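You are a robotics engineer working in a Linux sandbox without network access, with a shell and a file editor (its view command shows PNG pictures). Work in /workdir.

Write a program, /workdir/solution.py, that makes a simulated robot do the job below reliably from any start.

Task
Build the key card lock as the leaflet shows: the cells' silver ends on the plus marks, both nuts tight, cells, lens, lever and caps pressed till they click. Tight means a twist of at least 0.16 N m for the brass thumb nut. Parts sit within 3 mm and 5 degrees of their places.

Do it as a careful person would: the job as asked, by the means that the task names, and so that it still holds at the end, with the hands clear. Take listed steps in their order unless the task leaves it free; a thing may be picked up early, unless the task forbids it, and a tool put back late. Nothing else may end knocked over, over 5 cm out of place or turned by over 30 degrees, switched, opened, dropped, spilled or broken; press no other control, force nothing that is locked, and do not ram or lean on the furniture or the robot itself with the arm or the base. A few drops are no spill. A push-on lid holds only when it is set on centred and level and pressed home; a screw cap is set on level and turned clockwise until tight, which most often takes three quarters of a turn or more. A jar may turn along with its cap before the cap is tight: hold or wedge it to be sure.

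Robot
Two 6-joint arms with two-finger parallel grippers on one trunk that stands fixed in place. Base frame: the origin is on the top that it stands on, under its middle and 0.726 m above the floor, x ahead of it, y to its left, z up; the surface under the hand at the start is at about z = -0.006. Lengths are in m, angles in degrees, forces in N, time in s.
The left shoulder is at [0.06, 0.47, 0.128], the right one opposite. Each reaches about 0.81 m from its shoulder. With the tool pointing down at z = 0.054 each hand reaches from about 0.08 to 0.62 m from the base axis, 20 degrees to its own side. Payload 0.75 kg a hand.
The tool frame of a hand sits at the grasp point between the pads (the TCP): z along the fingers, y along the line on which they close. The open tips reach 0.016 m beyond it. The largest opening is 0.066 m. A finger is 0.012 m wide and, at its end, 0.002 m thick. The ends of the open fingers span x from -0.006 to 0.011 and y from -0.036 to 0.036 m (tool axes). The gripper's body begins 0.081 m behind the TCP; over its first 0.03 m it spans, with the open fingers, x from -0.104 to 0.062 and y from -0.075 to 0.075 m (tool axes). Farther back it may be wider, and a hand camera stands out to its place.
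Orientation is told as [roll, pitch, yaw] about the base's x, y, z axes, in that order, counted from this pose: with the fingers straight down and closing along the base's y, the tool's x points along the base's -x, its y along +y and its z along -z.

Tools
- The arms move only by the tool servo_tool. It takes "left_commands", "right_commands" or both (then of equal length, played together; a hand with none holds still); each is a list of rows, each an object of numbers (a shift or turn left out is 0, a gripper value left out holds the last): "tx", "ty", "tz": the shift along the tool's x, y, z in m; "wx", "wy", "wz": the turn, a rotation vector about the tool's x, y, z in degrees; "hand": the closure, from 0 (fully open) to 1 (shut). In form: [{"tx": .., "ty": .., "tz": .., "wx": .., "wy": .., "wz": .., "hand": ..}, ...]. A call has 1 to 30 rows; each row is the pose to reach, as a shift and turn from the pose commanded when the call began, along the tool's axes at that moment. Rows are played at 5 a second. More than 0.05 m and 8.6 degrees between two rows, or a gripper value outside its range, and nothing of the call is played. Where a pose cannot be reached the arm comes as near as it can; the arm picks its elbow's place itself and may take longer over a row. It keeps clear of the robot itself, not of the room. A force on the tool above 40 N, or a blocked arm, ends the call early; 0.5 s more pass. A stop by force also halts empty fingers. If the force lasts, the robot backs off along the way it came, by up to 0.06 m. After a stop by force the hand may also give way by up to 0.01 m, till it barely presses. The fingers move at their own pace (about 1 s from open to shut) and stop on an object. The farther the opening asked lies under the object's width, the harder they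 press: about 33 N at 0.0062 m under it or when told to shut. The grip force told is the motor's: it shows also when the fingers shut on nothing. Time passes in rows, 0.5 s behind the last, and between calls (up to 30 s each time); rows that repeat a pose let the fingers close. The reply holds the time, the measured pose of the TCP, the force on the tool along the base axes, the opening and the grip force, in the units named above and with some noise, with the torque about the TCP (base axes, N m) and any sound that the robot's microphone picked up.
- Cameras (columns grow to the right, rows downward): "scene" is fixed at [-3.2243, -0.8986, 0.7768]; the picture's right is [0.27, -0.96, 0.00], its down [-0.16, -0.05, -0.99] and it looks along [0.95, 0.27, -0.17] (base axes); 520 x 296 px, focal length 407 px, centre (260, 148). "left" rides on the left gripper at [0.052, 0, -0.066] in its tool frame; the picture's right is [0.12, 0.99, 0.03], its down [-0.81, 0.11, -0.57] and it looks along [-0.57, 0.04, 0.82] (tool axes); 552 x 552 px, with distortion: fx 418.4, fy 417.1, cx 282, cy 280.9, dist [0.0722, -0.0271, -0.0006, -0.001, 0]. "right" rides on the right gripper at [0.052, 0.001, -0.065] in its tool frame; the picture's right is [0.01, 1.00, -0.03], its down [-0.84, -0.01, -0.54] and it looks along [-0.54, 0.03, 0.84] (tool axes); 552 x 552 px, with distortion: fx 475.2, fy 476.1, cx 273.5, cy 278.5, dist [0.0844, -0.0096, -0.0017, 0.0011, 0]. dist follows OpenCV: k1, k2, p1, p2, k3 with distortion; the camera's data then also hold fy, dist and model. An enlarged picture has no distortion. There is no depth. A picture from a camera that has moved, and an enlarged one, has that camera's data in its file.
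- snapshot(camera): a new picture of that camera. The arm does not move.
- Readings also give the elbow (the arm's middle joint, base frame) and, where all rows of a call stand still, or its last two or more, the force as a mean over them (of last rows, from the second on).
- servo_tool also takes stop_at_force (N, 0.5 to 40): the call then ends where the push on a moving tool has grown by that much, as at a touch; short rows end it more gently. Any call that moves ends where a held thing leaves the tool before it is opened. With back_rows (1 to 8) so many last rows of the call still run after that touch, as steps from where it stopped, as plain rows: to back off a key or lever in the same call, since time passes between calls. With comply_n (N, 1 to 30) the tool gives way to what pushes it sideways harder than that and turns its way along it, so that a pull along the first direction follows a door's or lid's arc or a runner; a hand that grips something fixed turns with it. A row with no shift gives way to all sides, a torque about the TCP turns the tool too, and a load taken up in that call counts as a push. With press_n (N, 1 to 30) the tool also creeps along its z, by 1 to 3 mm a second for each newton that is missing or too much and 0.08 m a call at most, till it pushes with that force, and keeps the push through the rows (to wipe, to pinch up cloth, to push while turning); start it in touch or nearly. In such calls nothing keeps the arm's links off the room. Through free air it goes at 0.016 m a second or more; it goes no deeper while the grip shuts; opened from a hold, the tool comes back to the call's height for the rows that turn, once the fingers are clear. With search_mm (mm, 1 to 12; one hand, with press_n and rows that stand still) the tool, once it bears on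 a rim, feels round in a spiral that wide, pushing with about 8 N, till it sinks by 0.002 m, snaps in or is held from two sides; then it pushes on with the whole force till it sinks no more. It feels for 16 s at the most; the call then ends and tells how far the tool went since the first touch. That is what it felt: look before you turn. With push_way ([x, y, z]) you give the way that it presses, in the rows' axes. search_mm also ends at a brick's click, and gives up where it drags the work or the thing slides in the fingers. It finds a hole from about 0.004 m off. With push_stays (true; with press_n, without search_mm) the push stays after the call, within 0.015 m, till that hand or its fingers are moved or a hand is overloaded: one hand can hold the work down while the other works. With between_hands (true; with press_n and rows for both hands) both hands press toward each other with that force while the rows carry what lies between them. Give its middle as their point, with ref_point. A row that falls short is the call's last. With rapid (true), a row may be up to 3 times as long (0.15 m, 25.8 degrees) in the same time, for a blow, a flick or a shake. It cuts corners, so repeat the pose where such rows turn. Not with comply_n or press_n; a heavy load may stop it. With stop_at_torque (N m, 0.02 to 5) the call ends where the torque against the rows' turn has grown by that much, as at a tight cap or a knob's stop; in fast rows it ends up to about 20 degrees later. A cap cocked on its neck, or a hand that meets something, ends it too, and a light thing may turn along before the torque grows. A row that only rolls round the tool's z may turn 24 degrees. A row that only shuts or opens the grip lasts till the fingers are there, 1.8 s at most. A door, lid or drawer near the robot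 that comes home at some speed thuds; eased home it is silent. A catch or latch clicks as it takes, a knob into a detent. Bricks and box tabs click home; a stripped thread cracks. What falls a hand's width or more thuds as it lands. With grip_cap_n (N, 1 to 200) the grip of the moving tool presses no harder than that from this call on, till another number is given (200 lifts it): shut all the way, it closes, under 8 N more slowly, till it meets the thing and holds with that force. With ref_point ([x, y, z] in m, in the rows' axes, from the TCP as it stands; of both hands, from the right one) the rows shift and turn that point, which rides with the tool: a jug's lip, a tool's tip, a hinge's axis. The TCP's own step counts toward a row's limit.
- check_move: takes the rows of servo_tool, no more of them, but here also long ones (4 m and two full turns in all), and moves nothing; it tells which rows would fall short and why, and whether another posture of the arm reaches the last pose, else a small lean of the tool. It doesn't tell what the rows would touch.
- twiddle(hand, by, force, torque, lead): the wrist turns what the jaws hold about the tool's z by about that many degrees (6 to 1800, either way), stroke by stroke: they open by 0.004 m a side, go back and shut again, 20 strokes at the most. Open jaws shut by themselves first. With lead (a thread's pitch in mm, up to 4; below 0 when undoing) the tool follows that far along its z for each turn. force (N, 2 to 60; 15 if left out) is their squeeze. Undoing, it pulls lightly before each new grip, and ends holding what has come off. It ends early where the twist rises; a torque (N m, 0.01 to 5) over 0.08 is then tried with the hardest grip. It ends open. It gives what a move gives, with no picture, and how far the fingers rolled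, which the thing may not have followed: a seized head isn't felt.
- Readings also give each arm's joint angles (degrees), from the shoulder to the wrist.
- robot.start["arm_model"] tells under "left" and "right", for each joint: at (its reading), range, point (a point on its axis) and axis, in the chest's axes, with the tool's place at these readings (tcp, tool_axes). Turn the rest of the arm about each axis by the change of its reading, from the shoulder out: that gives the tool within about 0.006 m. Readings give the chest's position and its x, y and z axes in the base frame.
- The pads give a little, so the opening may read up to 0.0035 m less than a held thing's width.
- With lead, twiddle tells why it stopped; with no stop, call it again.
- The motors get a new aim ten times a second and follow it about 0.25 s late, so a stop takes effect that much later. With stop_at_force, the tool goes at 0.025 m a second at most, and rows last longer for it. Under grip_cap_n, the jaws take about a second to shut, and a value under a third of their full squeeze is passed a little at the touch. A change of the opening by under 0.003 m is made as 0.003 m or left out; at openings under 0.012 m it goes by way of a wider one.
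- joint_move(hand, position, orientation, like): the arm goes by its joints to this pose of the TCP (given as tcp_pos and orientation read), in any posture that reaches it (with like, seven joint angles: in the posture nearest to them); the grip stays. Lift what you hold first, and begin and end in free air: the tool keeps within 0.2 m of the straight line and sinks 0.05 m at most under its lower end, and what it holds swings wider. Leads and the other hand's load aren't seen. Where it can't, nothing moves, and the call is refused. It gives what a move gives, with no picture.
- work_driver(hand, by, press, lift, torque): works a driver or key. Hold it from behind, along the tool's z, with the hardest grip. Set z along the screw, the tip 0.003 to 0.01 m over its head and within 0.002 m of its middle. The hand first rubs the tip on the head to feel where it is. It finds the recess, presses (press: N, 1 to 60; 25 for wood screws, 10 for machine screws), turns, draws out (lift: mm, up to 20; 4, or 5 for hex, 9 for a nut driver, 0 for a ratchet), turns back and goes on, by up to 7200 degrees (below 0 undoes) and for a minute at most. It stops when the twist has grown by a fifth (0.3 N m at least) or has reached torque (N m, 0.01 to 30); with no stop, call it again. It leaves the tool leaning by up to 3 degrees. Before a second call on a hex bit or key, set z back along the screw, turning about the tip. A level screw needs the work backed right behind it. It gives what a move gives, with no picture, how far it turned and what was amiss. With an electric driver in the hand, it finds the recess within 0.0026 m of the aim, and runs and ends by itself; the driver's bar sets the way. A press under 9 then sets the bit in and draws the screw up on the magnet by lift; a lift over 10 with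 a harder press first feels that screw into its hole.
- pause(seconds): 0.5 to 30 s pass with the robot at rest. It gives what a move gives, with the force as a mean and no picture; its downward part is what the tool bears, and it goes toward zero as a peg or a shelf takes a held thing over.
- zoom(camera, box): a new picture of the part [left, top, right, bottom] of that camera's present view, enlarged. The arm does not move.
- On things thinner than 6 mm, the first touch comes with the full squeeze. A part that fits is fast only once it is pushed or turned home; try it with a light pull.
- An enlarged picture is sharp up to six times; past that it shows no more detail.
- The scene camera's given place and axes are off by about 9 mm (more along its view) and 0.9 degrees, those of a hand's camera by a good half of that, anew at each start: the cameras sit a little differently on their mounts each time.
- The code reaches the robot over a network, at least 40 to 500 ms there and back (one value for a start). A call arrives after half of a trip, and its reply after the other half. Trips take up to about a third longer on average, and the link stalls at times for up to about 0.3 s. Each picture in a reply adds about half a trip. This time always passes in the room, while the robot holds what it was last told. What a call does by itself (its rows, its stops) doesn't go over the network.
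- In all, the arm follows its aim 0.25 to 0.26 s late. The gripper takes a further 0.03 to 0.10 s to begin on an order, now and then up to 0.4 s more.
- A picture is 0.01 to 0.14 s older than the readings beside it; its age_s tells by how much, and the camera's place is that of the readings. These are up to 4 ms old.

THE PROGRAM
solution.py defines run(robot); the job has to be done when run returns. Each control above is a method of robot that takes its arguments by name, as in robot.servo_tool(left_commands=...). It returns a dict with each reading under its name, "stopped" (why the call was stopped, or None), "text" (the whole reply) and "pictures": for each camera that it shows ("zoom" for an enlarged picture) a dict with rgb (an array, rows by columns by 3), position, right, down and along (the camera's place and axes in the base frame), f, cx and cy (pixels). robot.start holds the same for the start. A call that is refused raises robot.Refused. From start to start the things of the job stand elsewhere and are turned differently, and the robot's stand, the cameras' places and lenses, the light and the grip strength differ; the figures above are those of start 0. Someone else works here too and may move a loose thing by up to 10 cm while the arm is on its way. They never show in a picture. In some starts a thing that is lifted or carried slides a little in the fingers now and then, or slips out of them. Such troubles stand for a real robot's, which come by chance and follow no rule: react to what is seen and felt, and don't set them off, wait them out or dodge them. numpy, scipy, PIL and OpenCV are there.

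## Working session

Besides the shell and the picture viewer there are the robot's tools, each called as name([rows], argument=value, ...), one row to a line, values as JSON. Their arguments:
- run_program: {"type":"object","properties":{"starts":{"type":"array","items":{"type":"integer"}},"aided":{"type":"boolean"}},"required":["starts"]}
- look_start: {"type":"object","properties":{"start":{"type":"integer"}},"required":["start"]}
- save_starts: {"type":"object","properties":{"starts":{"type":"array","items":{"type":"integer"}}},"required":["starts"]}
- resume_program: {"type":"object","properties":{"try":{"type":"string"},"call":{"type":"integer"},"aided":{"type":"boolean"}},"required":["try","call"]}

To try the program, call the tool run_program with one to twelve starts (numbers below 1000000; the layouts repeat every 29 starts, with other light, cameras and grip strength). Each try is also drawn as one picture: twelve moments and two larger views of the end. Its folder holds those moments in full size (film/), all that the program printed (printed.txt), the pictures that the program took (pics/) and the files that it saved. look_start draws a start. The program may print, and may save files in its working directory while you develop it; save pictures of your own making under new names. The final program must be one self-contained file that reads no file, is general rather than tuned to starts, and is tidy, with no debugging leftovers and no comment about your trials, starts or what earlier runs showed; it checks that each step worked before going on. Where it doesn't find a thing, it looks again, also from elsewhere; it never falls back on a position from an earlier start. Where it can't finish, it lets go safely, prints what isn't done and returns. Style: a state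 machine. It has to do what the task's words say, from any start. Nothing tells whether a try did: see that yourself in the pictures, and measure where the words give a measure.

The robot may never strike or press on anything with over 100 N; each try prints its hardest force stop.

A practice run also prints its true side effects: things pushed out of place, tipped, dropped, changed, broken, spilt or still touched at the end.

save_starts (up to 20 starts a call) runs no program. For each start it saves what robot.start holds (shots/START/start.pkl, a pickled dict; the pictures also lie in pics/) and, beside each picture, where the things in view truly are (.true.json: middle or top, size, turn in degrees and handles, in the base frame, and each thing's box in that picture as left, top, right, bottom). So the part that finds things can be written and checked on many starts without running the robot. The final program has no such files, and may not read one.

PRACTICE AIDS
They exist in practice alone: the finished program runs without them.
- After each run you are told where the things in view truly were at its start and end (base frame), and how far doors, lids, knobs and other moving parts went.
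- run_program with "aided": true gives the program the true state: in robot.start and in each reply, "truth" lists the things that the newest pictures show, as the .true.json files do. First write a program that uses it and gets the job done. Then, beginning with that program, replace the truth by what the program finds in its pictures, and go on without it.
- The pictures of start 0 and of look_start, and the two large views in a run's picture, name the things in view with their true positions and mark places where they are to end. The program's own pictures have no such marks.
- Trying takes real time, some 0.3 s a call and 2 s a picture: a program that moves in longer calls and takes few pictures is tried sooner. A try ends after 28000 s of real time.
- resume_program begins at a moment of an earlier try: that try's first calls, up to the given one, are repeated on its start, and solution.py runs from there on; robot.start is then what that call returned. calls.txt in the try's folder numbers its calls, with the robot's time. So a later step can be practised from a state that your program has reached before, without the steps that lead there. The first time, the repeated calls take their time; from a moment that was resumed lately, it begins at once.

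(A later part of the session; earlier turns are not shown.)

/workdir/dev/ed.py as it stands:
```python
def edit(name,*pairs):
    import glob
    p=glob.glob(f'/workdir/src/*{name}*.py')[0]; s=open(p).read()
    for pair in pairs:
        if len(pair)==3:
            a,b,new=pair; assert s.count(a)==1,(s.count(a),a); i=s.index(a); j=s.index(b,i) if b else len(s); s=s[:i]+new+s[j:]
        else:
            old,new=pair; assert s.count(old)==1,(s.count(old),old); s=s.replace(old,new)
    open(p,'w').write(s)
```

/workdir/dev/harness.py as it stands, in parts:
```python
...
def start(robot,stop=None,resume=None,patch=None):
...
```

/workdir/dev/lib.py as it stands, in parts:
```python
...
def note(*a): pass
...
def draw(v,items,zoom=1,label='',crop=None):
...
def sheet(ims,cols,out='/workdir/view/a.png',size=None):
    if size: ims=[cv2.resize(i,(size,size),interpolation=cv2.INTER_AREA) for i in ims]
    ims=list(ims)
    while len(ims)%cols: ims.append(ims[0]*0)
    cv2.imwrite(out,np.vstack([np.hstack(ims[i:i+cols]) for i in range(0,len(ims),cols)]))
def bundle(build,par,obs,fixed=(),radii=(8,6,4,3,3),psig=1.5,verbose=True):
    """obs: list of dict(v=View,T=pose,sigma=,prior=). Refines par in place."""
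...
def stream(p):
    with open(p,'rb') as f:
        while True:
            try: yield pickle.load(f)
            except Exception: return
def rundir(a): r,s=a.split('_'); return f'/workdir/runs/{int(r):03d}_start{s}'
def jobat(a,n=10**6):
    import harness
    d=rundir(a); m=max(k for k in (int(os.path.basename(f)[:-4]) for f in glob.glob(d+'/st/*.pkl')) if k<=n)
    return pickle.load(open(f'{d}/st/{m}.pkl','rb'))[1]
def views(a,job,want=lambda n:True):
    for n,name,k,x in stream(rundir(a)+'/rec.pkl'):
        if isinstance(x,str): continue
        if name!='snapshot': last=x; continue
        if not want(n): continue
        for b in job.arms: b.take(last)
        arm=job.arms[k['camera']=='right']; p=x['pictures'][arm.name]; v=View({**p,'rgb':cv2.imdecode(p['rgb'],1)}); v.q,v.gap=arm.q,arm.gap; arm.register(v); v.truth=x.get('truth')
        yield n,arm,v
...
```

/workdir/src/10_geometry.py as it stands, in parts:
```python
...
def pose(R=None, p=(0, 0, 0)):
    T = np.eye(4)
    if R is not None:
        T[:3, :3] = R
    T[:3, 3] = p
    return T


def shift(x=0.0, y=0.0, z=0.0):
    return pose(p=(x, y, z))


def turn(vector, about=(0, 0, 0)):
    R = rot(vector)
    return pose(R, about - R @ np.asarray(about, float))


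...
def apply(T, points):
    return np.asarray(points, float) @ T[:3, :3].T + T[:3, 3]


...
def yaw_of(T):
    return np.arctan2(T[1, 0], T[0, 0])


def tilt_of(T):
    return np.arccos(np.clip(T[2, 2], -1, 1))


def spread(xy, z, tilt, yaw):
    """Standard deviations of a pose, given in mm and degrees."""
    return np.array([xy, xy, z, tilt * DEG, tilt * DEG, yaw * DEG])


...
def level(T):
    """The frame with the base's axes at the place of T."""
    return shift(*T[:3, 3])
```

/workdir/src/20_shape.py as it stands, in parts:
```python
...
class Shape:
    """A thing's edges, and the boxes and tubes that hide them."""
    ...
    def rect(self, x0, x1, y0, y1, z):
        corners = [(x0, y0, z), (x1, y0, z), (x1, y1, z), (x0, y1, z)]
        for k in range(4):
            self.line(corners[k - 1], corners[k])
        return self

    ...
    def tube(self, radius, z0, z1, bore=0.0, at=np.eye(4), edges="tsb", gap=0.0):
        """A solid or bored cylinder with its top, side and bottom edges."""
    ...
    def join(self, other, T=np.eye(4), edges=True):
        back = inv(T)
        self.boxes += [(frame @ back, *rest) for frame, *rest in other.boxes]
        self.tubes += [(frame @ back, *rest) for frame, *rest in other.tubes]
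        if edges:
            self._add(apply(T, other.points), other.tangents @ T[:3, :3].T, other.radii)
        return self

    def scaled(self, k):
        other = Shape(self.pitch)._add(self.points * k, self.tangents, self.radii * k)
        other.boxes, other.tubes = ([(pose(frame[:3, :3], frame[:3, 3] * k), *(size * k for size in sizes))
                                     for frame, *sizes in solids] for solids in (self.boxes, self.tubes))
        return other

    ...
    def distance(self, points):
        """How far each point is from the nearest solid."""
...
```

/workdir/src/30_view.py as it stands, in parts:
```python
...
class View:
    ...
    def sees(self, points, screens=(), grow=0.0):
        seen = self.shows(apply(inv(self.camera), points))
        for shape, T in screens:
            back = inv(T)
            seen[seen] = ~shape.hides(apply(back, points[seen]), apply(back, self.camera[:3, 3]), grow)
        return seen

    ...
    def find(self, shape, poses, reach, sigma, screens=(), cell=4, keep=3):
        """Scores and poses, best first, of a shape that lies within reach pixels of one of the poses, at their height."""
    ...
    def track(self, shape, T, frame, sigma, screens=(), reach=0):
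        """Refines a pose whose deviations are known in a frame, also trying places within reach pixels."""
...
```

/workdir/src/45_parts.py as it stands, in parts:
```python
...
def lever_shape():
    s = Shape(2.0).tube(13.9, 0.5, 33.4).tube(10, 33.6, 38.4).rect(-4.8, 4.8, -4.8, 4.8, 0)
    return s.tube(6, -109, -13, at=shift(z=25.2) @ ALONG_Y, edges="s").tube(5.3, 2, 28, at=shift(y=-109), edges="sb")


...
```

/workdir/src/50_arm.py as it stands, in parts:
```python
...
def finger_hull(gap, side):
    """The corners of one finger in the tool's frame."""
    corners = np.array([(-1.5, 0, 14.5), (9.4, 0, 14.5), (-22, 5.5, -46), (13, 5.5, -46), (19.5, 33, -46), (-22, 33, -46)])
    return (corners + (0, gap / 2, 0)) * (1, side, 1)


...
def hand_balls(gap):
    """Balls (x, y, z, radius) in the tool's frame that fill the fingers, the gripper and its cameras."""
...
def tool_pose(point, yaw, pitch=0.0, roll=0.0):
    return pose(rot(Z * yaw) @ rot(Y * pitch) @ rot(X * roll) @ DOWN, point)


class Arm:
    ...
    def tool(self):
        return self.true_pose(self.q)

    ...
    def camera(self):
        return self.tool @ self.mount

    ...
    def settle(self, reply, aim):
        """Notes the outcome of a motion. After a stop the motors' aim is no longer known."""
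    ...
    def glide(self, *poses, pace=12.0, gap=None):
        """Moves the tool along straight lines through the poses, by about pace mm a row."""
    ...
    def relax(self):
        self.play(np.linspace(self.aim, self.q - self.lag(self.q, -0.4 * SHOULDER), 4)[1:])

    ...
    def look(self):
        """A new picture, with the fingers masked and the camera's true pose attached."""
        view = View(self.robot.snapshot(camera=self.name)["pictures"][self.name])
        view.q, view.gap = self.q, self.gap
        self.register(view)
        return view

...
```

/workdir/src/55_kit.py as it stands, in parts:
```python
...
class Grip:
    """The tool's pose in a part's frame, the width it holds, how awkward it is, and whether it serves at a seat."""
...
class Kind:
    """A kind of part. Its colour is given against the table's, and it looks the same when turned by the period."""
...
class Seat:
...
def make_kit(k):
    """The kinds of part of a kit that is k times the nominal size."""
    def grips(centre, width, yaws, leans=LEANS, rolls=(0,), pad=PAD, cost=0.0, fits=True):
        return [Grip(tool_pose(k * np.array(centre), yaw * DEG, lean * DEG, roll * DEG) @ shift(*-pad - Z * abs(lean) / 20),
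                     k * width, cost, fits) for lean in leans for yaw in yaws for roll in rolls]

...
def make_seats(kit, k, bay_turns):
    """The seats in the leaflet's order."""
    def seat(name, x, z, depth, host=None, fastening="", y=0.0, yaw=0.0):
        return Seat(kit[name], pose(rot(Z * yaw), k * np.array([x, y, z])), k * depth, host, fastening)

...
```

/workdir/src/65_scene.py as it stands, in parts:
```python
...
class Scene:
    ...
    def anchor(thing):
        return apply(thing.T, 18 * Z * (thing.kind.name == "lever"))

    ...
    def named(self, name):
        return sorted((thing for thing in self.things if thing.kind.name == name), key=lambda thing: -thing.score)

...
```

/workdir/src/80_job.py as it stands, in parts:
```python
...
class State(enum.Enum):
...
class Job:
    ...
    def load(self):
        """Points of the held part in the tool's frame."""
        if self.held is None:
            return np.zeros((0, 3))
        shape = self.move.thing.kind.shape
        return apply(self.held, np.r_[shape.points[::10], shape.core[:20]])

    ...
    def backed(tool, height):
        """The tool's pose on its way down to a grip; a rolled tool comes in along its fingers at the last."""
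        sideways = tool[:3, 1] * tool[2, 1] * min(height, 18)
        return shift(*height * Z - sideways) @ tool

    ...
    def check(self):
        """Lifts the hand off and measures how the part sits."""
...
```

View /workdir/view/a.png

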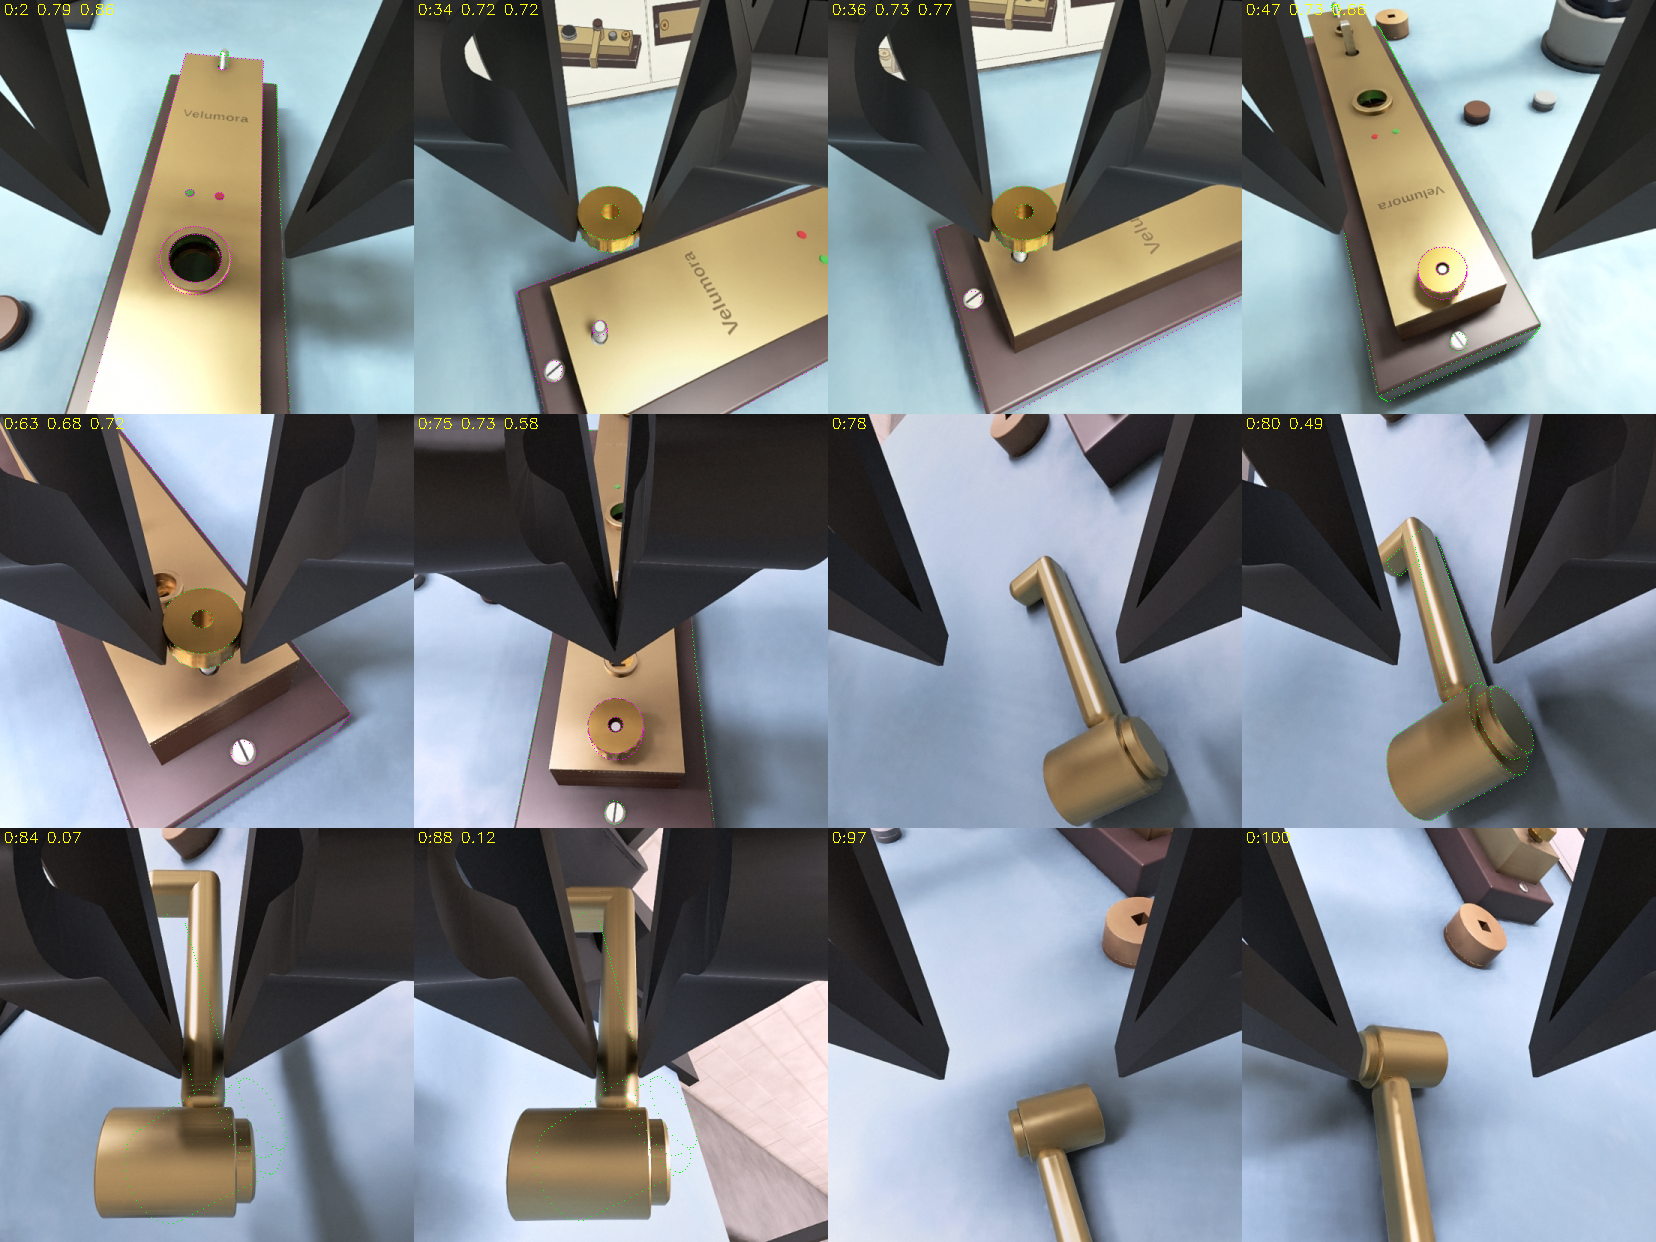

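```bash
cd /workdir/dev; python show.py 17_0 78 80 84 100 103 107 c=3 z=1 raw=1; cat > q.py <<'E'
from lib import *
import glob
for f in sorted(glob.glob('/workdir/shots/*/pics/*.true.json')+glob.glob('/workdir/shots/*/*.true.json')):
    d=json.load(open(f)); d=d if isinstance(d,list) else d.get('things',d)
    for t in d:
        if 'door lever' in str(t): print(f.split('/')[3],{k:v for k,v in t.items() if k not in('name','box')})
for n,name,k,x in stream(rundir('17_0')+'/rec.pkl'):
    if name=='snapshot' and n>76:
        for t in x['truth']:
            if 'door lever' in str(t): print(n,str(t)[:260])
E
python q.py | sort -u -k1,1 | cut -c1-200
```

```text
0 {'centre': [0.388, -0.19, 0.004], 'size': [0.026, 0.12, 0.036], 'yaw': 177.0, 'tilt': 90, 'foot_top_z': [-0.011, 0.02]}
1 {'centre': [0.389, -0.302, 0.003], 'size': [0.028, 0.131, 0.04], 'yaw': 135.0, 'tilt': 90, 'foot_top_z': [-0.014, 0.02]}
10 {'centre': [0.526, -0.397, 0.006], 'size': [0.026, 0.119, 0.036], 'yaw': 101.0, 'tilt': 90, 'foot_top_z': [-0.01, 0.021]}
100 {'name': 'door lever', 'centre': [0.062, -0.264, 0.005], 'size': [0.026, 0.12, 0.036], 'yaw': -110.0, 'tilt': 90, 'foot_top_z': [-0.011, 0.02]}
103 {'name': 'door lever', 'centre': [0.062, -0.264, 0.005], 'size': [0.026, 0.12, 0.036], 'yaw': -110.0, 'tilt': 90, 'foot_top_z': [-0.011, 0.02]}
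107 {'name': 'door lever', 'centre': [0.062, -0.264, 0.005], 'size': [0.026, 0.12, 0.036], 'yaw': -110.0, 'tilt': 90, 'foot_top_z': [-0.011, 0.02]}
11 {'centre': [0.259, -0.237, 0.002], 'size': [0.028, 0.129, 0.039], 'yaw': 175.0, 'tilt': 90, 'foot_top_z': [-0.014, 0.019]}
14 {'centre': [0.566, -0.233, 0.005], 'size': [0.027, 0.127, 0.038], 'yaw': -30.0, 'tilt': 90, 'foot_top_z': [-0.011, 0.021]}
15 {'centre': [0.409, -0.168, 0.018], 'size': [0.028, 0.132, 0.04], 'yaw': -180.0, 'tilt': 0, 'foot_top_z': [-0.002, 0.038]}
16 {'centre': [0.529, -0.318, 0.008], 'size': [0.026, 0.12, 0.036], 'yaw': -48.0, 'tilt': 90, 'foot_top_z': [-0.007, 0.024]}
18 {'centre': [0.408, -0.31, 0.018], 'size': [0.026, 0.123, 0.037], 'yaw': -170.0, 'tilt': 0, 'foot_top_z': [0.0, 0.037]}
2 {'centre': [0.455, -0.149, 0.009], 'size': [0.028, 0.129, 0.039], 'yaw': 89.0, 'tilt': 90, 'foot_top_z': [-0.008, 0.025]}
20 {'centre': [0.068, -0.245, 0.011], 'size': [0.028, 0.129, 0.039], 'yaw': -179.0, 'tilt': 90, 'foot_top_z': [-0.006, 0.028]}
21 {'centre': [0.386, -0.279, 0.009], 'size': [0.027, 0.127, 0.038], 'yaw': -92.0, 'tilt': 90, 'foot_top_z': [-0.007, 0.026]}
22 {'centre': [0.092, -0.607, 0.003], 'size': [0.026, 0.12, 0.036], 'yaw': -12.0, 'tilt': 90, 'foot_top_z': [-0.012, 0.018]}
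23 {'centre': [0.392, -0.287, 0.009], 'size': [0.026, 0.12, 0.036], 'yaw': -176.0, 'tilt': 90, 'foot_top_z': [-0.006, 0.025]}
25 {'centre': [0.054, -0.266, 0.009], 'size': [0.027, 0.124, 0.038], 'yaw': -54.0, 'tilt': 90, 'foot_top_z': [-0.007, 0.025]}
26 {'centre': [0.179, -0.067, 0.011], 'size': [0.026, 0.123, 0.037], 'yaw': -176.0, 'tilt': 90, 'foot_top_z': [-0.005, 0.027]}
27 {'centre': [0.423, -0.23, 0.009], 'size': [0.026, 0.122, 0.037], 'yaw': 33.0, 'tilt': 90, 'foot_top_z': [-0.006, 0.025]}
28 {'centre': [0.307, -0.165, 0.003], 'size': [0.026, 0.12, 0.036], 'yaw': -97.0, 'tilt': 90, 'foot_top_z': [-0.013, 0.018]}
29 {'centre': [0.388, -0.19, 0.004], 'size': [0.026, 0.12, 0.036], 'yaw': 177.0, 'tilt': 90, 'foot_top_z': [-0.011, 0.02]}
3 {'centre': [0.494, -0.271, 0.009], 'size': [0.028, 0.13, 0.039], 'yaw': -179.0, 'tilt': 90, 'foot_top_z': [-0.008, 0.026]}
31 {'centre': [0.455, -0.149, 0.009], 'size': [0.028, 0.129, 0.039], 'yaw': 89.0, 'tilt': 90, 'foot_top_z': [-0.008, 0.025]}
33 {'centre': [0.174, -0.166, 0.009], 'size': [0.026, 0.119, 0.036], 'yaw': 80.0, 'tilt': 90, 'foot_top_z': [-0.006, 0.025]}
34 {'centre': [0.406, -0.327, 0.005], 'size': [0.027, 0.126, 0.038], 'yaw': 43.0, 'tilt': 90, 'foot_top_z': [-0.011, 0.021]}
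35 {'centre': [0.328, -0.227, 0.01], 'size': [0.028, 0.133, 0.04], 'yaw': -86.0, 'tilt': 90, 'foot_top_z': [-0.007, 0.027]}
36 {'centre': [0.077, -0.29, 0.01], 'size': [0.028, 0.13, 0.039], 'yaw': -81.0, 'tilt': 90, 'foot_top_z': [-0.006, 0.027]}
37 {'centre': [0.364, -0.193, 0.004], 'size': [0.026, 0.12, 0.036], 'yaw': -100.0, 'tilt': 90, 'foot_top_z': [-0.011, 0.02]}
39 {'centre': [0.526, -0.397, 0.006], 'size': [0.026, 0.119, 0.036], 'yaw': 101.0, 'tilt': 90, 'foot_top_z': [-0.01, 0.021]}
4 {'centre': [0.174, -0.166, 0.009], 'size': [0.026, 0.119, 0.036], 'yaw': 80.0, 'tilt': 90, 'foot_top_z': [-0.006, 0.025]}
5 {'centre': [0.406, -0.327, 0.005], 'size': [0.027, 0.126, 0.038], 'yaw': 43.0, 'tilt': 90, 'foot_top_z': [-0.011, 0.021]}
7 {'centre': [0.077, -0.29, 0.01], 'size': [0.028, 0.13, 0.039], 'yaw': -81.0, 'tilt': 90, 'foot_top_z': [-0.006, 0.027]}
78 {'name': 'door lever', 'centre': [0.388, -0.19, 0.004], 'size': [0.026, 0.12, 0.036], 'yaw': 177.0, 'tilt': 90, 'foot_top_z': [-0.011, 0.02]}
8 {'centre': [0.364, -0.193, 0.004], 'size': [0.026, 0.12, 0.036], 'yaw': -100.0, 'tilt': 90, 'foot_top_z': [-0.011, 0.02]}
80 {'name': 'door lever', 'centre': [0.388, -0.19, 0.004], 'size': [0.026, 0.12, 0.036], 'yaw': 177.0, 'tilt': 90, 'foot_top_z': [-0.011, 0.02]}
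84 {'name': 'door lever', 'centre': [0.389, -0.184, 0.056], 'size': [0.026, 0.12, 0.036], 'yaw': 73.0, 'tilt': 128, 'foot_top_z': [0.031, 0.08]}
88 {'name': 'door lever', 'centre': [0.074, -0.262, 0.057], 'size': [0.026, 0.12, 0.036], 'yaw': 10.0, 'tilt': 41, 'foot_top_z': [0.021, 0.094]}
9 {'centre': [0.496, -0.406, 0.002], 'size': [0.026, 0.123, 0.037], 'yaw': -174.0, 'tilt': 90, 'foot_top_z': [-0.014, 0.017]}
97 {'name': 'door lever', 'centre': [0.062, -0.264, 0.005], 'size': [0.026, 0.12, 0.036], 'yaw': -110.0, 'tilt': 90, 'foot_top_z': [-0.011, 0.02]}
```

View /workdir/view/a.png

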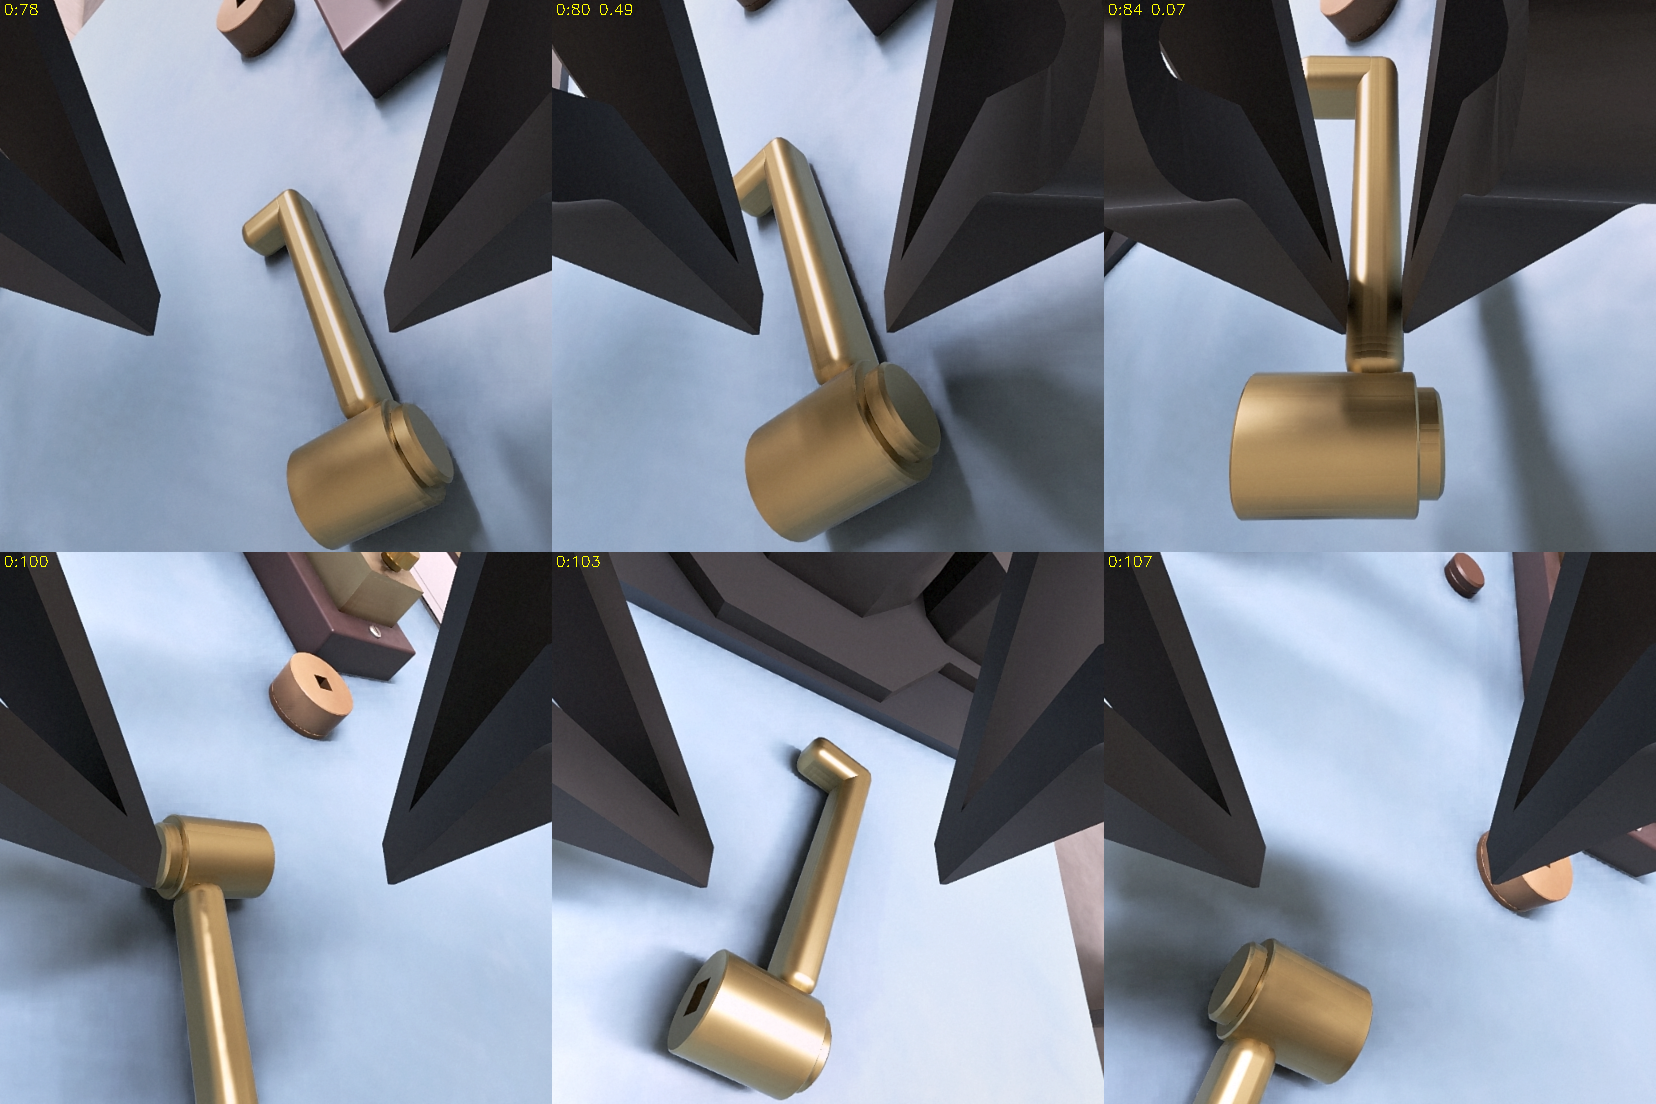

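```bash
cd /workdir/dev; cat > b_lever.py <<'E'
from lib import *
def rod(a,b,r,z0,z1):
    s=Shape(2.0).box(-a,a,r-b,b-r,z0,z1,"").box(r-a,a-r,-b,b,z0,z1,"")
    for i,j in itertools.product((-1,1),repeat=2): s.tube(r,z0,z1,at=shift(i*(a-r),j*(b-r)),edges="s")
    return s
def build(p):
    s = Shape(2.0).tube(p['R'], p['z0'], p['z1']).tube(p['rb'], p['z1'], p['z2']).rect(-p['h'], p['h'], -p['h'], p['h'], 0)
    s.join(rod(p['a'],p['b'],p['r'],-111,-13),shift(z=p['zb'])@ALONG_Y)
    s.join(rod(p['a'],p['c'],p['r'],5,28),shift(y=p['ys']))
    return s
par=dict(R=13.9,z0=.5,z1=33.4,rb=10,z2=38.4,h=4.8,a=10,b=6,r=4,zb=25.2,c=5.3,ys=-109)
obs=[]; job=jobat('17_0',80); sc=job.scene; k=sc.scale; S=build(par).scaled(k)
rests=[shift(z=13.9 * k) @ turn(X * 2.2 * DEG) @ turn(Y * way * np.pi / 2) @ shift(z=-18 * k) for way in (-1, 1)]
def add(v,S,poses,k,sig=spread(5,2,1,10)):
    score,R=v.find(S,poses,120,sig,keep=8)[0]
    score,R=v.track(S,R,level(R),sig)
    print(n,round(score,2),end='; ')
    if score>.45: M=inv(v.camera)@R; M[:3,3]/=k; obs.append(dict(v=v,T=M,sigma=spread(2,2,1,1)))
for n,arm,v in views('17_0',job,lambda n:n>76):
    if n in(84,88): add(v,S,[arm.tool@inv(tool_pose(k*np.array((0,-28,25.2)),y*DEG,0,r*DEG)@turn(Y*a*DEG)@shift(*-PAD)) for y in(90,270) for r in(90,-90) for a in(-15,0,15)],k,spread(5,5,5,5)); continue
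    p=(429,-208) if n<84 else (80,-225)
    add(v,S,[pose(rot(Z*y*DEG),(*p,sc.table))@r for y in range(0,360,6) for r in rests],k)
for s in (15,28,35,34,23):
    job=jobat(f'16_{s}',150); sc=job.scene; th=sc.named('lever')[0]; k=sc.scale; S=build(par).scaled(k)
    rests=[np.eye(4)]+[shift(z=13.9 * k) @ turn(X * 2.2 * DEG) @ turn(Y * way * np.pi / 2) @ shift(z=-18 * k) for way in (-1, 1)]; c=0
    for n,arm,v in views(f'16_{s}',job):
        if c<5 and v.sees(apply(th.T,S.points)).mean()>.9 and norm(v.camera[:3,3]-th.place)<380:
            c+=1; add(v,S,[pose(rot(Z*y*DEG),(*sc.anchor(th)[:2],sc.table))@r for y in range(0,360,8) for r in rests],k)
print(len(obs))
bundle(build,par,obs,fixed=('z0',),radii=(6,4,3,3))
obs.sort(key=lambda o:o['T'][2,3])
sheet([draw(o['v'],[(build(par),o['T'])],1) for o in obs[:6]],3)
E
python b_lever.py
```

```text
78 0.68; 80 0.62; 84 0.63; 88 0.65; 97 0.61; 100 0.67; 103 0.71; 107 0.65; 40 0.63; 56 0.67; 342 0.58; 38 0.61; 367 0.59; 380 0.35; 395 0.61; 398 0.43; 38 0.62; 171 0.39; 178 0.42; 301 0.55; 388 0.41; 45 0.59; 47 0.61; 68 0.51; 45 0.54; 47 0.56; 21
score 0.604 R=13.76, z0=0.50, z1=33.59, rb=10.36, z2=38.54, h=4.73?, a=10.29, b=6.29, r=6.29, zb=25.41, c=6.29, ys=-108.78?
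```

View /workdir/view/a.png

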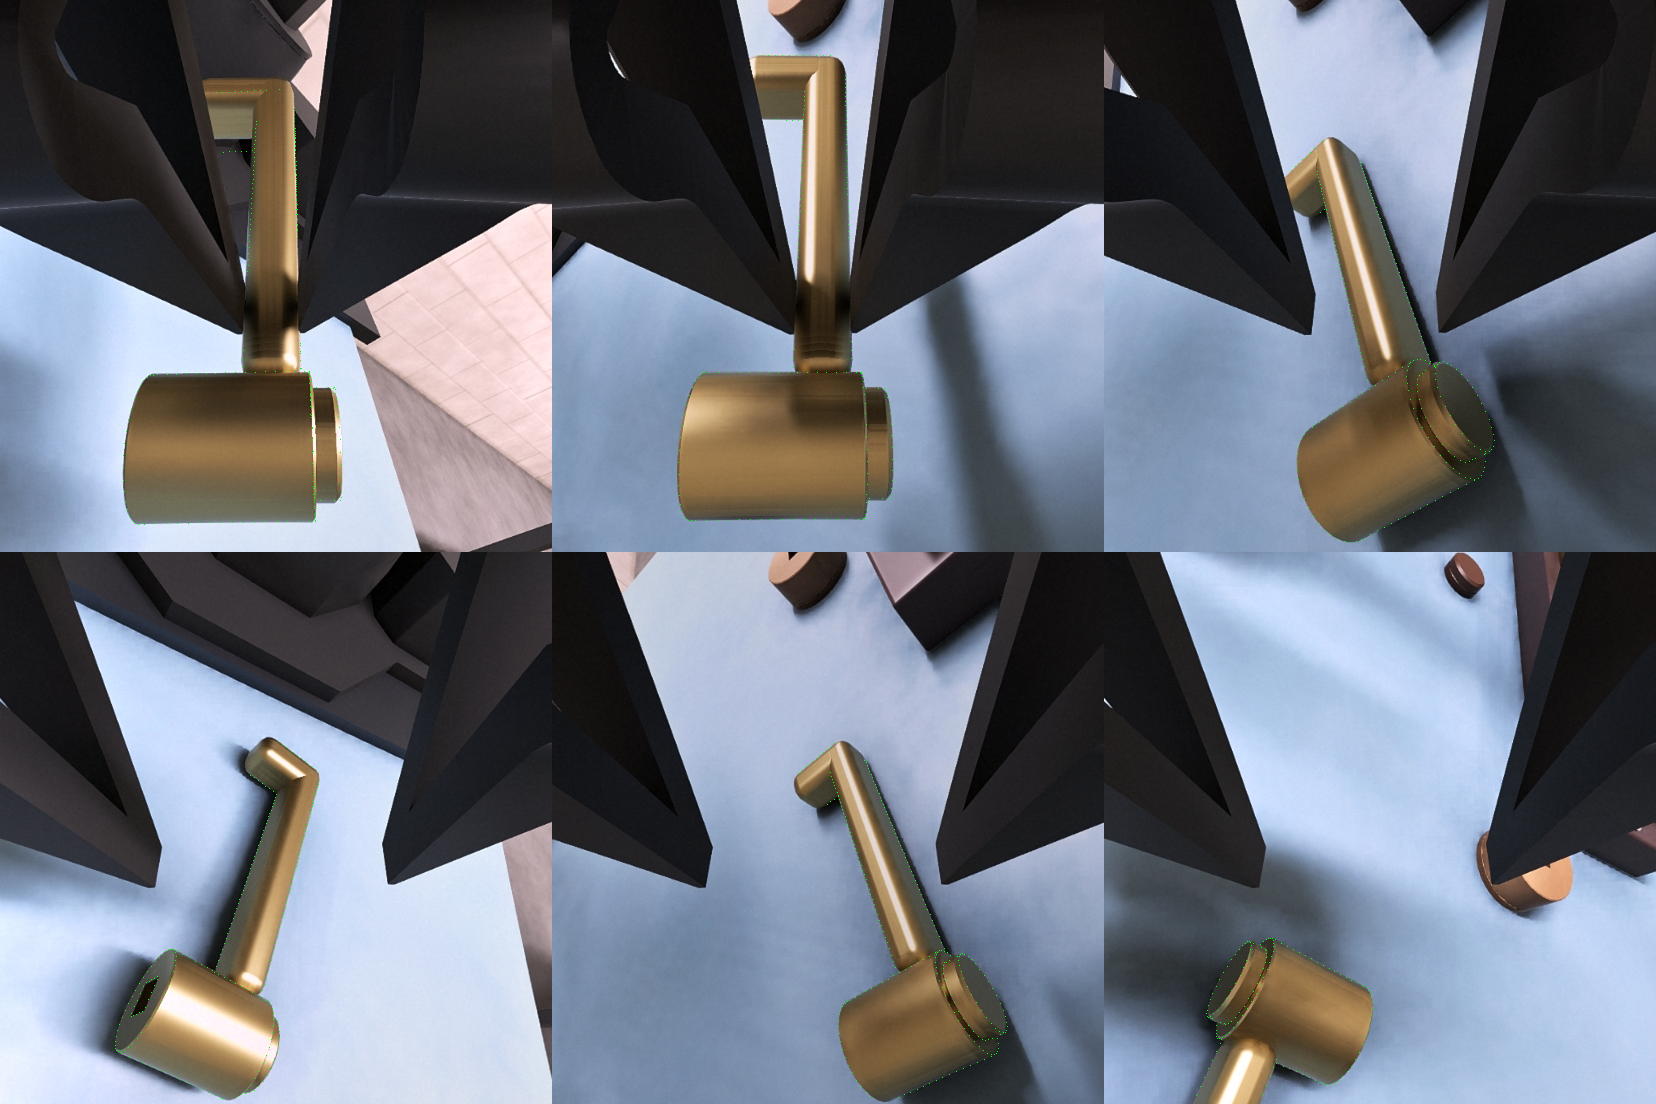

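```bash
cd /workdir/dev; cat > e.py <<'E'
from ed import edit
edit('45_parts',("def lever_shape","def leaflet_shape",'''def lever_shape():
    s = Shape(2.0).tube(13.8, 0.5, 33.6).tube(10.35, 33.6, 38.55).rect(-4.75, 4.75, -4.75, 4.75, 0)
    for x in (-4, 4):
        s.tube(6.3, -111, -13, at=shift(x, 0, 25.4) @ ALONG_Y, edges="s").tube(6.3, 4, 28, at=shift(x, -108.8), edges="s")
    return s.box(-4, 4, -111, -13, 19.1, 31.7, "").box(-4, 4, -115.1, -102.5, 4, 28, "")


'''))
edit('55_kit',('''    """The tool's pose in a part's frame, the width it holds, how awkward it is, and whether it serves at a seat."""''',
'''    """The tool's pose in a part's frame, the width it holds, how awkward it is, whether it serves at a seat,
    and how the part is tipped when it is stood on its foot with this grip."""'''),
("    fits: bool\n","    fits: bool\n    tipped: np.ndarray = None\n"),
('''    bar = (0, -28, 25.2)''','''    kinds = [''','''    def righting(way, lean, yaw):
        """A grip on the lying lever's hub, with one finger beside the bar."""
        height = (5.2 if yaw else 3.8) + (lean - 60) / 5
        T = tool_pose(k * height * Z, way * 25 * DEG, way * lean * DEG) @ turn(Z * (yaw if way < 0 else 180 - yaw) * DEG)
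        return Grip(T @ shift(*-PAD), k * 27.8, 0, False, turn(Y * way * (43 - lean) * DEG, -13.5 * way * k * X))

    bar = (0, -28, 25.4)
    on_side = [shift(z=13.9 * k) @ turn(X * 2.1 * DEG) @ turn(Y * way * np.pi / 2) @ shift(z=-18 * k) for way in (-1, 1)]
'''),
('''        Kind("lever", lever_shape()''','''             rests=(np.eye(4), *on_side''','''        Kind("lever", lever_shape(), (0.3, -0.5, -0.1), 0.6,
             grips(22 * Z, 27.8, (78, 90, 102, 258, 270, 282))
             + grips(bar, 20, ACROSS_X, fits=False) + grips(bar, 12.8, ACROSS_X, LEANS, (90, -90), fits=False)
             + [righting(way, lean, yaw) for way in (-1, 1) for lean in (60, 52) for yaw in (0, 180)],
'''),
('seat("cover", 0, -3.5, 32.5)','seat("cover", 0, -3, 32)'),
('seat("nut", -STUD_X, 26, 12.4, None, "thread"), seat("nut", STUD_X, 26, 12.4, None, "thread")','seat("nut", -STUD_X, 26.5, 12, None, "thread"), seat("nut", STUD_X, 26.5, 12, None, "thread")'),
('KEY_X, 26, 5','KEY_X, 26.5, 5'),('BOARD_X, 26, 5','BOARD_X, 26.5, 5'))
edit('70_plan',('''        for T in self.poses:
            tool''','''        for T in self.poses:
            T = T @ grip.tipped if self.tips(grip) else T
            tool'''),
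('''    def postures(self, arm, grip):''','''    def tips(self, grip):
        return grip.tipped is not None and self.poses[0][2, 2] > 0.9

    def postures(self, arm, grip):'''),
('''        if (grip.cost + source.postures(arm, grip)[0][0] < best.cost
''','''        if (not source.tips(grip) and grip.cost + source.postures(arm, grip)[0][0] < best.cost
'''))
edit('50_arm',('''    def lag(self, q, way):''','''    def roll(self, angle, gap=None):
        """Sets the fingers, then turns the last joint alone to this angle."""
        for aim in np.linspace(self.aim, np.r_[self.aim[:5], angle], 3)[1:]:
            by = (aim[5] - self.aim[5]) / DEG
            rows = [{"wz": part} for part in np.linspace(0, by, 2 + int(abs(by) / 23.9))[1:].tolist()]
            if gap is not None:
                rows, gap = [{"hand": closure(gap)}] * 2 + rows, None
            self.settle(self.robot.servo_tool(**{f"{self.name}_commands": rows}), aim)

    def lag(self, q, way):'''),
("float(np.clip(1 - gap / WIDEST, 0, 1))","closure(gap)"),
("def tool_pose(","""def closure(gap):
    return float(np.clip(1 - gap / WIDEST, 0, 1))


def tool_pose("""))
edit('80_job',('''        move.thing.T, move.thing.guesses = T,''','''        if move.grip.tipped is not None and T[2, 2] > 0.9:
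            T = T @ inv(move.grip.tipped)
        move.thing.T, move.thing.guesses = T,'''),
('''        arm.glide(self.backed(arm.tool, 18))
''','''        arm.glide(shift(*-arm.tool[:3, 2] * (28, 28, 16)) @ arm.tool)
'''),
('''        arm.relax()
        seat.found = seat.T
        if seat.fastening == "thread":
            return State.TIGHTEN
''','''        seat.found, self.goal = seat.T, goal
        if seat.fastening == "thread":
            return State.TIGHTEN
        arm.relax()
'''),
('''        arm = self.arm
        self.held = None
        for _ in range(4):''','''    def check(self)''','''        arm, width, point = self.arm, self.arm.gap, 9 * Z
        self.held = None
        arm.roll(165 * DEG)
        arm.relax()
        for stroke in range(9):
            arm.roll(-165 * DEG, width + 9)
            arm.roll(165 * DEG, width - 2)
            note("  stroke", apply(arm.tool, point) - self.goal[:3, 3], (arm.aim - arm.q)[5] / DEG, arm.reply[f"{arm.name}_ft_torque"], arm.force, arm.gap, arm.reply[f"{arm.name}_gripper_force"])
            arm.look(); note("    ", [(t["yaw"], t["foot_top_z"]) for t in self.robot.truth if "nut" in t["name"] and norm(1e3 * np.array(t["centre"]) - self.goal[:3, 3]) < 40])
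            if (arm.aim - arm.q)[5] > 0.7 * DEG:
                break
        arm.roll(0, width + 9)
        for _ in range(4):
            reply = self.robot.twiddle(hand=arm.name, by=150, force=20, torque=0.25, lead=1.0)
            arm.settle(reply, None)
            note("  twiddle", reply["stopped"], reply["fingers rolled"], reply["strokes"], apply(arm.tool, point) - self.goal[:3, 3])
            if reply["stopped"]:
                break
        return State.CHECK

'''))
E
python e.py; cat > q.py <<'E'
from lib import *
kit=make_kit(1.0); K=kit['lever']; bar=Shape().box(-10,10,-111,-13,19,32)
for g in K.grips:
    if g.tipped is None: continue
    P=[]
    for gap in (28,34,42):
      for side in(-1,1):
        H=finger_hull(gap,side); P.append(np.linspace(H[[0,1,1,0]],H[2:],120).reshape(-1,3))
    P=apply(g.T,np.vstack(P)); B=hand_balls(36); Q=apply(g.tipped@g.T,B[:,:3])
    print('bar margin %.1f'%bar.distance(P).min(),'tip height %.1f'%apply(g.tipped,P)[:,2].min(),'body %.0f'%(Q[:,2]-B[:,3])[B[:,3]>10].min(),'lean',round(180-tilt_of(g.tipped@g.T)/DEG),[round(180-tilt_of(r@g.T)/DEG) for r in K.rests[1:]],'x up',g.T[2,0].round(1))
E
python q.py; python - <<'E'
import glob,json,collections
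c=collections.Counter()
for f in glob.glob('/workdir/shots/*/pics/*.true.json'):
    d=json.load(open(f)); d=d if isinstance(d,list) else d.get('things',d)
    for t in d: c[t['name'],t.get('tilt')]+=1
print(sorted(c.items(),key=str))
E
grep -h SETBACK /workdir/runs/01[4-7]*/log.txt | sort | uniq -c
```

```text
bar margin 2.2 tip height -3.0 body 17 lean 45 [140, 37] x up -0.9
bar margin 2.2 tip height 0.4 body 3 lean 45 [140, 37] x up 0.9
bar margin 1.1 tip height -5.1 body 15 lean 44 [135, 43] x up -0.8
bar margin 2.1 tip height -1.7 body 2 lean 44 [135, 43] x up 0.8
bar margin 2.2 tip height -3.0 body 17 lean 45 [37, 140] x up -0.9
bar margin 2.2 tip height 0.4 body 3 lean 45 [37, 140] x up 0.9
bar margin 1.1 tip height -5.1 body 15 lean 44 [43, 135] x up -0.8
bar margin 2.1 tip height -1.7 body 2 lean 44 [43, 135] x up 0.8
[(('brass thumb nut', 0), 174), (('card lock leaflet', 0), 30), (('carton of blank cards', 0), 12), (('carton of spare cells', 0), 21), (('circuit board', 0), 105), (('door lever', 0), 6), (('door lever', 90), 87), (('key cylinder', 0), 72), (('keyhole cap', 0), 93), (('lever cap', 0), 18), (('lever hub', 0), 99), (('lock cover', 0), 120), (('lock motor', 0), 108), (('orange lock cell', 0), 399), (('reader coil', 0), 99), (('reader lens', 0), 105), (('spring ring', 0), 102), (('square spindle', 0), 54), (('wooden spindle holder', 0), 15)]
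      4 SETBACK it found no way there; nothing moved
      4 SETBACK the cell is not where it was
      7 SETBACK the cell needs another grip
      1 SETBACK the coil needs another grip
      2 SETBACK the hub needs another grip
      4 SETBACK the key cylinder is not where it was
      4 SETBACK the lever needs another grip
     20 SETBACK the lock is not seen as expected
      1 SETBACK the motor needs another grip
      1 SETBACK the spring ring is not where it was
```

```bash
cd /workdir/dev; cat > e.py <<'E'
from ed import edit
edit('55_kit',('''    def righting(way, lean, yaw):''','''    bar = (0''','''    def righting(way, yaw, height, lift):
        """A grip on the lying lever's hub, with one finger beside the bar."""
        T = tool_pose(k * height * Z, (90 - way * 65) * DEG, 60 * DEG) @ turn(Z * yaw) @ shift(*-PAD)
        return Grip(T, k * 27.8, 0, False, shift(z=lift) @ turn(-Y * way * 17 * DEG, -13.5 * way * k * X))

'''),
("[righting(way, lean, yaw) for way in (-1, 1) for lean in (60, 52) for yaw in (0, 180)]","[righting(way, *how) for way in (-1, 1) for how in ((0, 5.2, 0.5), (np.pi, 3.8, 3.5))]"))
E
python e.py; python q.py; cat > /workdir/dev/patches.py <<'E'
from lib import *
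def rekit(job,state=None):
    sc=job.scene; kit=make_kit(sc.scale)
    for n,k in kit.items(): sc.kit[n].__dict__=k.__dict__
    for a,b in zip(sc.seats,make_seats(sc.kit,sc.scale,[yaw_of(s.T) for s in sc.seats[:4]])): a.T,a.depth=b.T,b.depth
E
cat > /workdir/solution.py <<'E'
import sys
sys.path.insert(0,'/workdir/dev')
from harness import *
from patches import *
def run(robot): start(robot,stop=lambda s,j:j.setbacks>3,resume='/workdir/runs/016_start0/st/373.pkl',patch=rekit)
E
```

```text
bar margin 2.2 tip height 0.9 body 3 lean 45 [140, 37] x up 0.9
bar margin 2.2 tip height 0.5 body 20 lean 45 [140, 37] x up -0.9
bar margin 2.2 tip height 0.9 body 3 lean 45 [37, 140] x up 0.9
bar margin 2.2 tip height 0.5 body 20 lean 45 [37, 140] x up -0.9
```

resume_program(try="016_start0", call=373, aided=true)

```text
start 0: the program ran to its end; ended at 1053 s after 260 calls; force stops 0; side effects: none; picture: runs/018_start0/film.png
truly, at the start (base frame, m): lock motor middle [0.414, 0.246, 0.002], turned 148.0 degrees; spring ring middle [0.463, 0.242, -0.001], turned -95.0 degrees; lock cover middle [0.403, 0.037, 0.01], turned -109.0 degrees; orange lock cell middle [0.485, 0.451, 0.0], turned -90.0 degrees; orange lock cell middle [0.289, 0.31, 0.0], turned 93.0 degrees; door lever middle [0.388, -0.19, 0.004], turned 177.0 degrees; card lock leaflet middle [0.6, 0.074, 0.122], turned -100.0 degrees
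truly, at the end (base frame, m): lock cover middle [0.286, 0.055, 0.038], turned -97.0 degrees; brass thumb nut middle [0.267, -0.095, 0.058], turned 0.0 degrees; reader lens middle [0.286, 0.057, 0.056], turned -146.0 degrees; keyhole cap middle [0.272, -0.058, 0.055], turned 97.0 degrees; door lever middle [0.229, -0.018, 0.067], turned -94.0 degrees; lever cap middle [0.276, -0.021, 0.087], turned 121.0 degrees; carton of blank cards middle [0.496, -0.49, 0.023], turned -115.0 degrees; carton of spare cells middle [0.539, 0.577, 0.022], turned -117.0 degrees
The lock is built.
sim 1053 real 665 cpu 26
```

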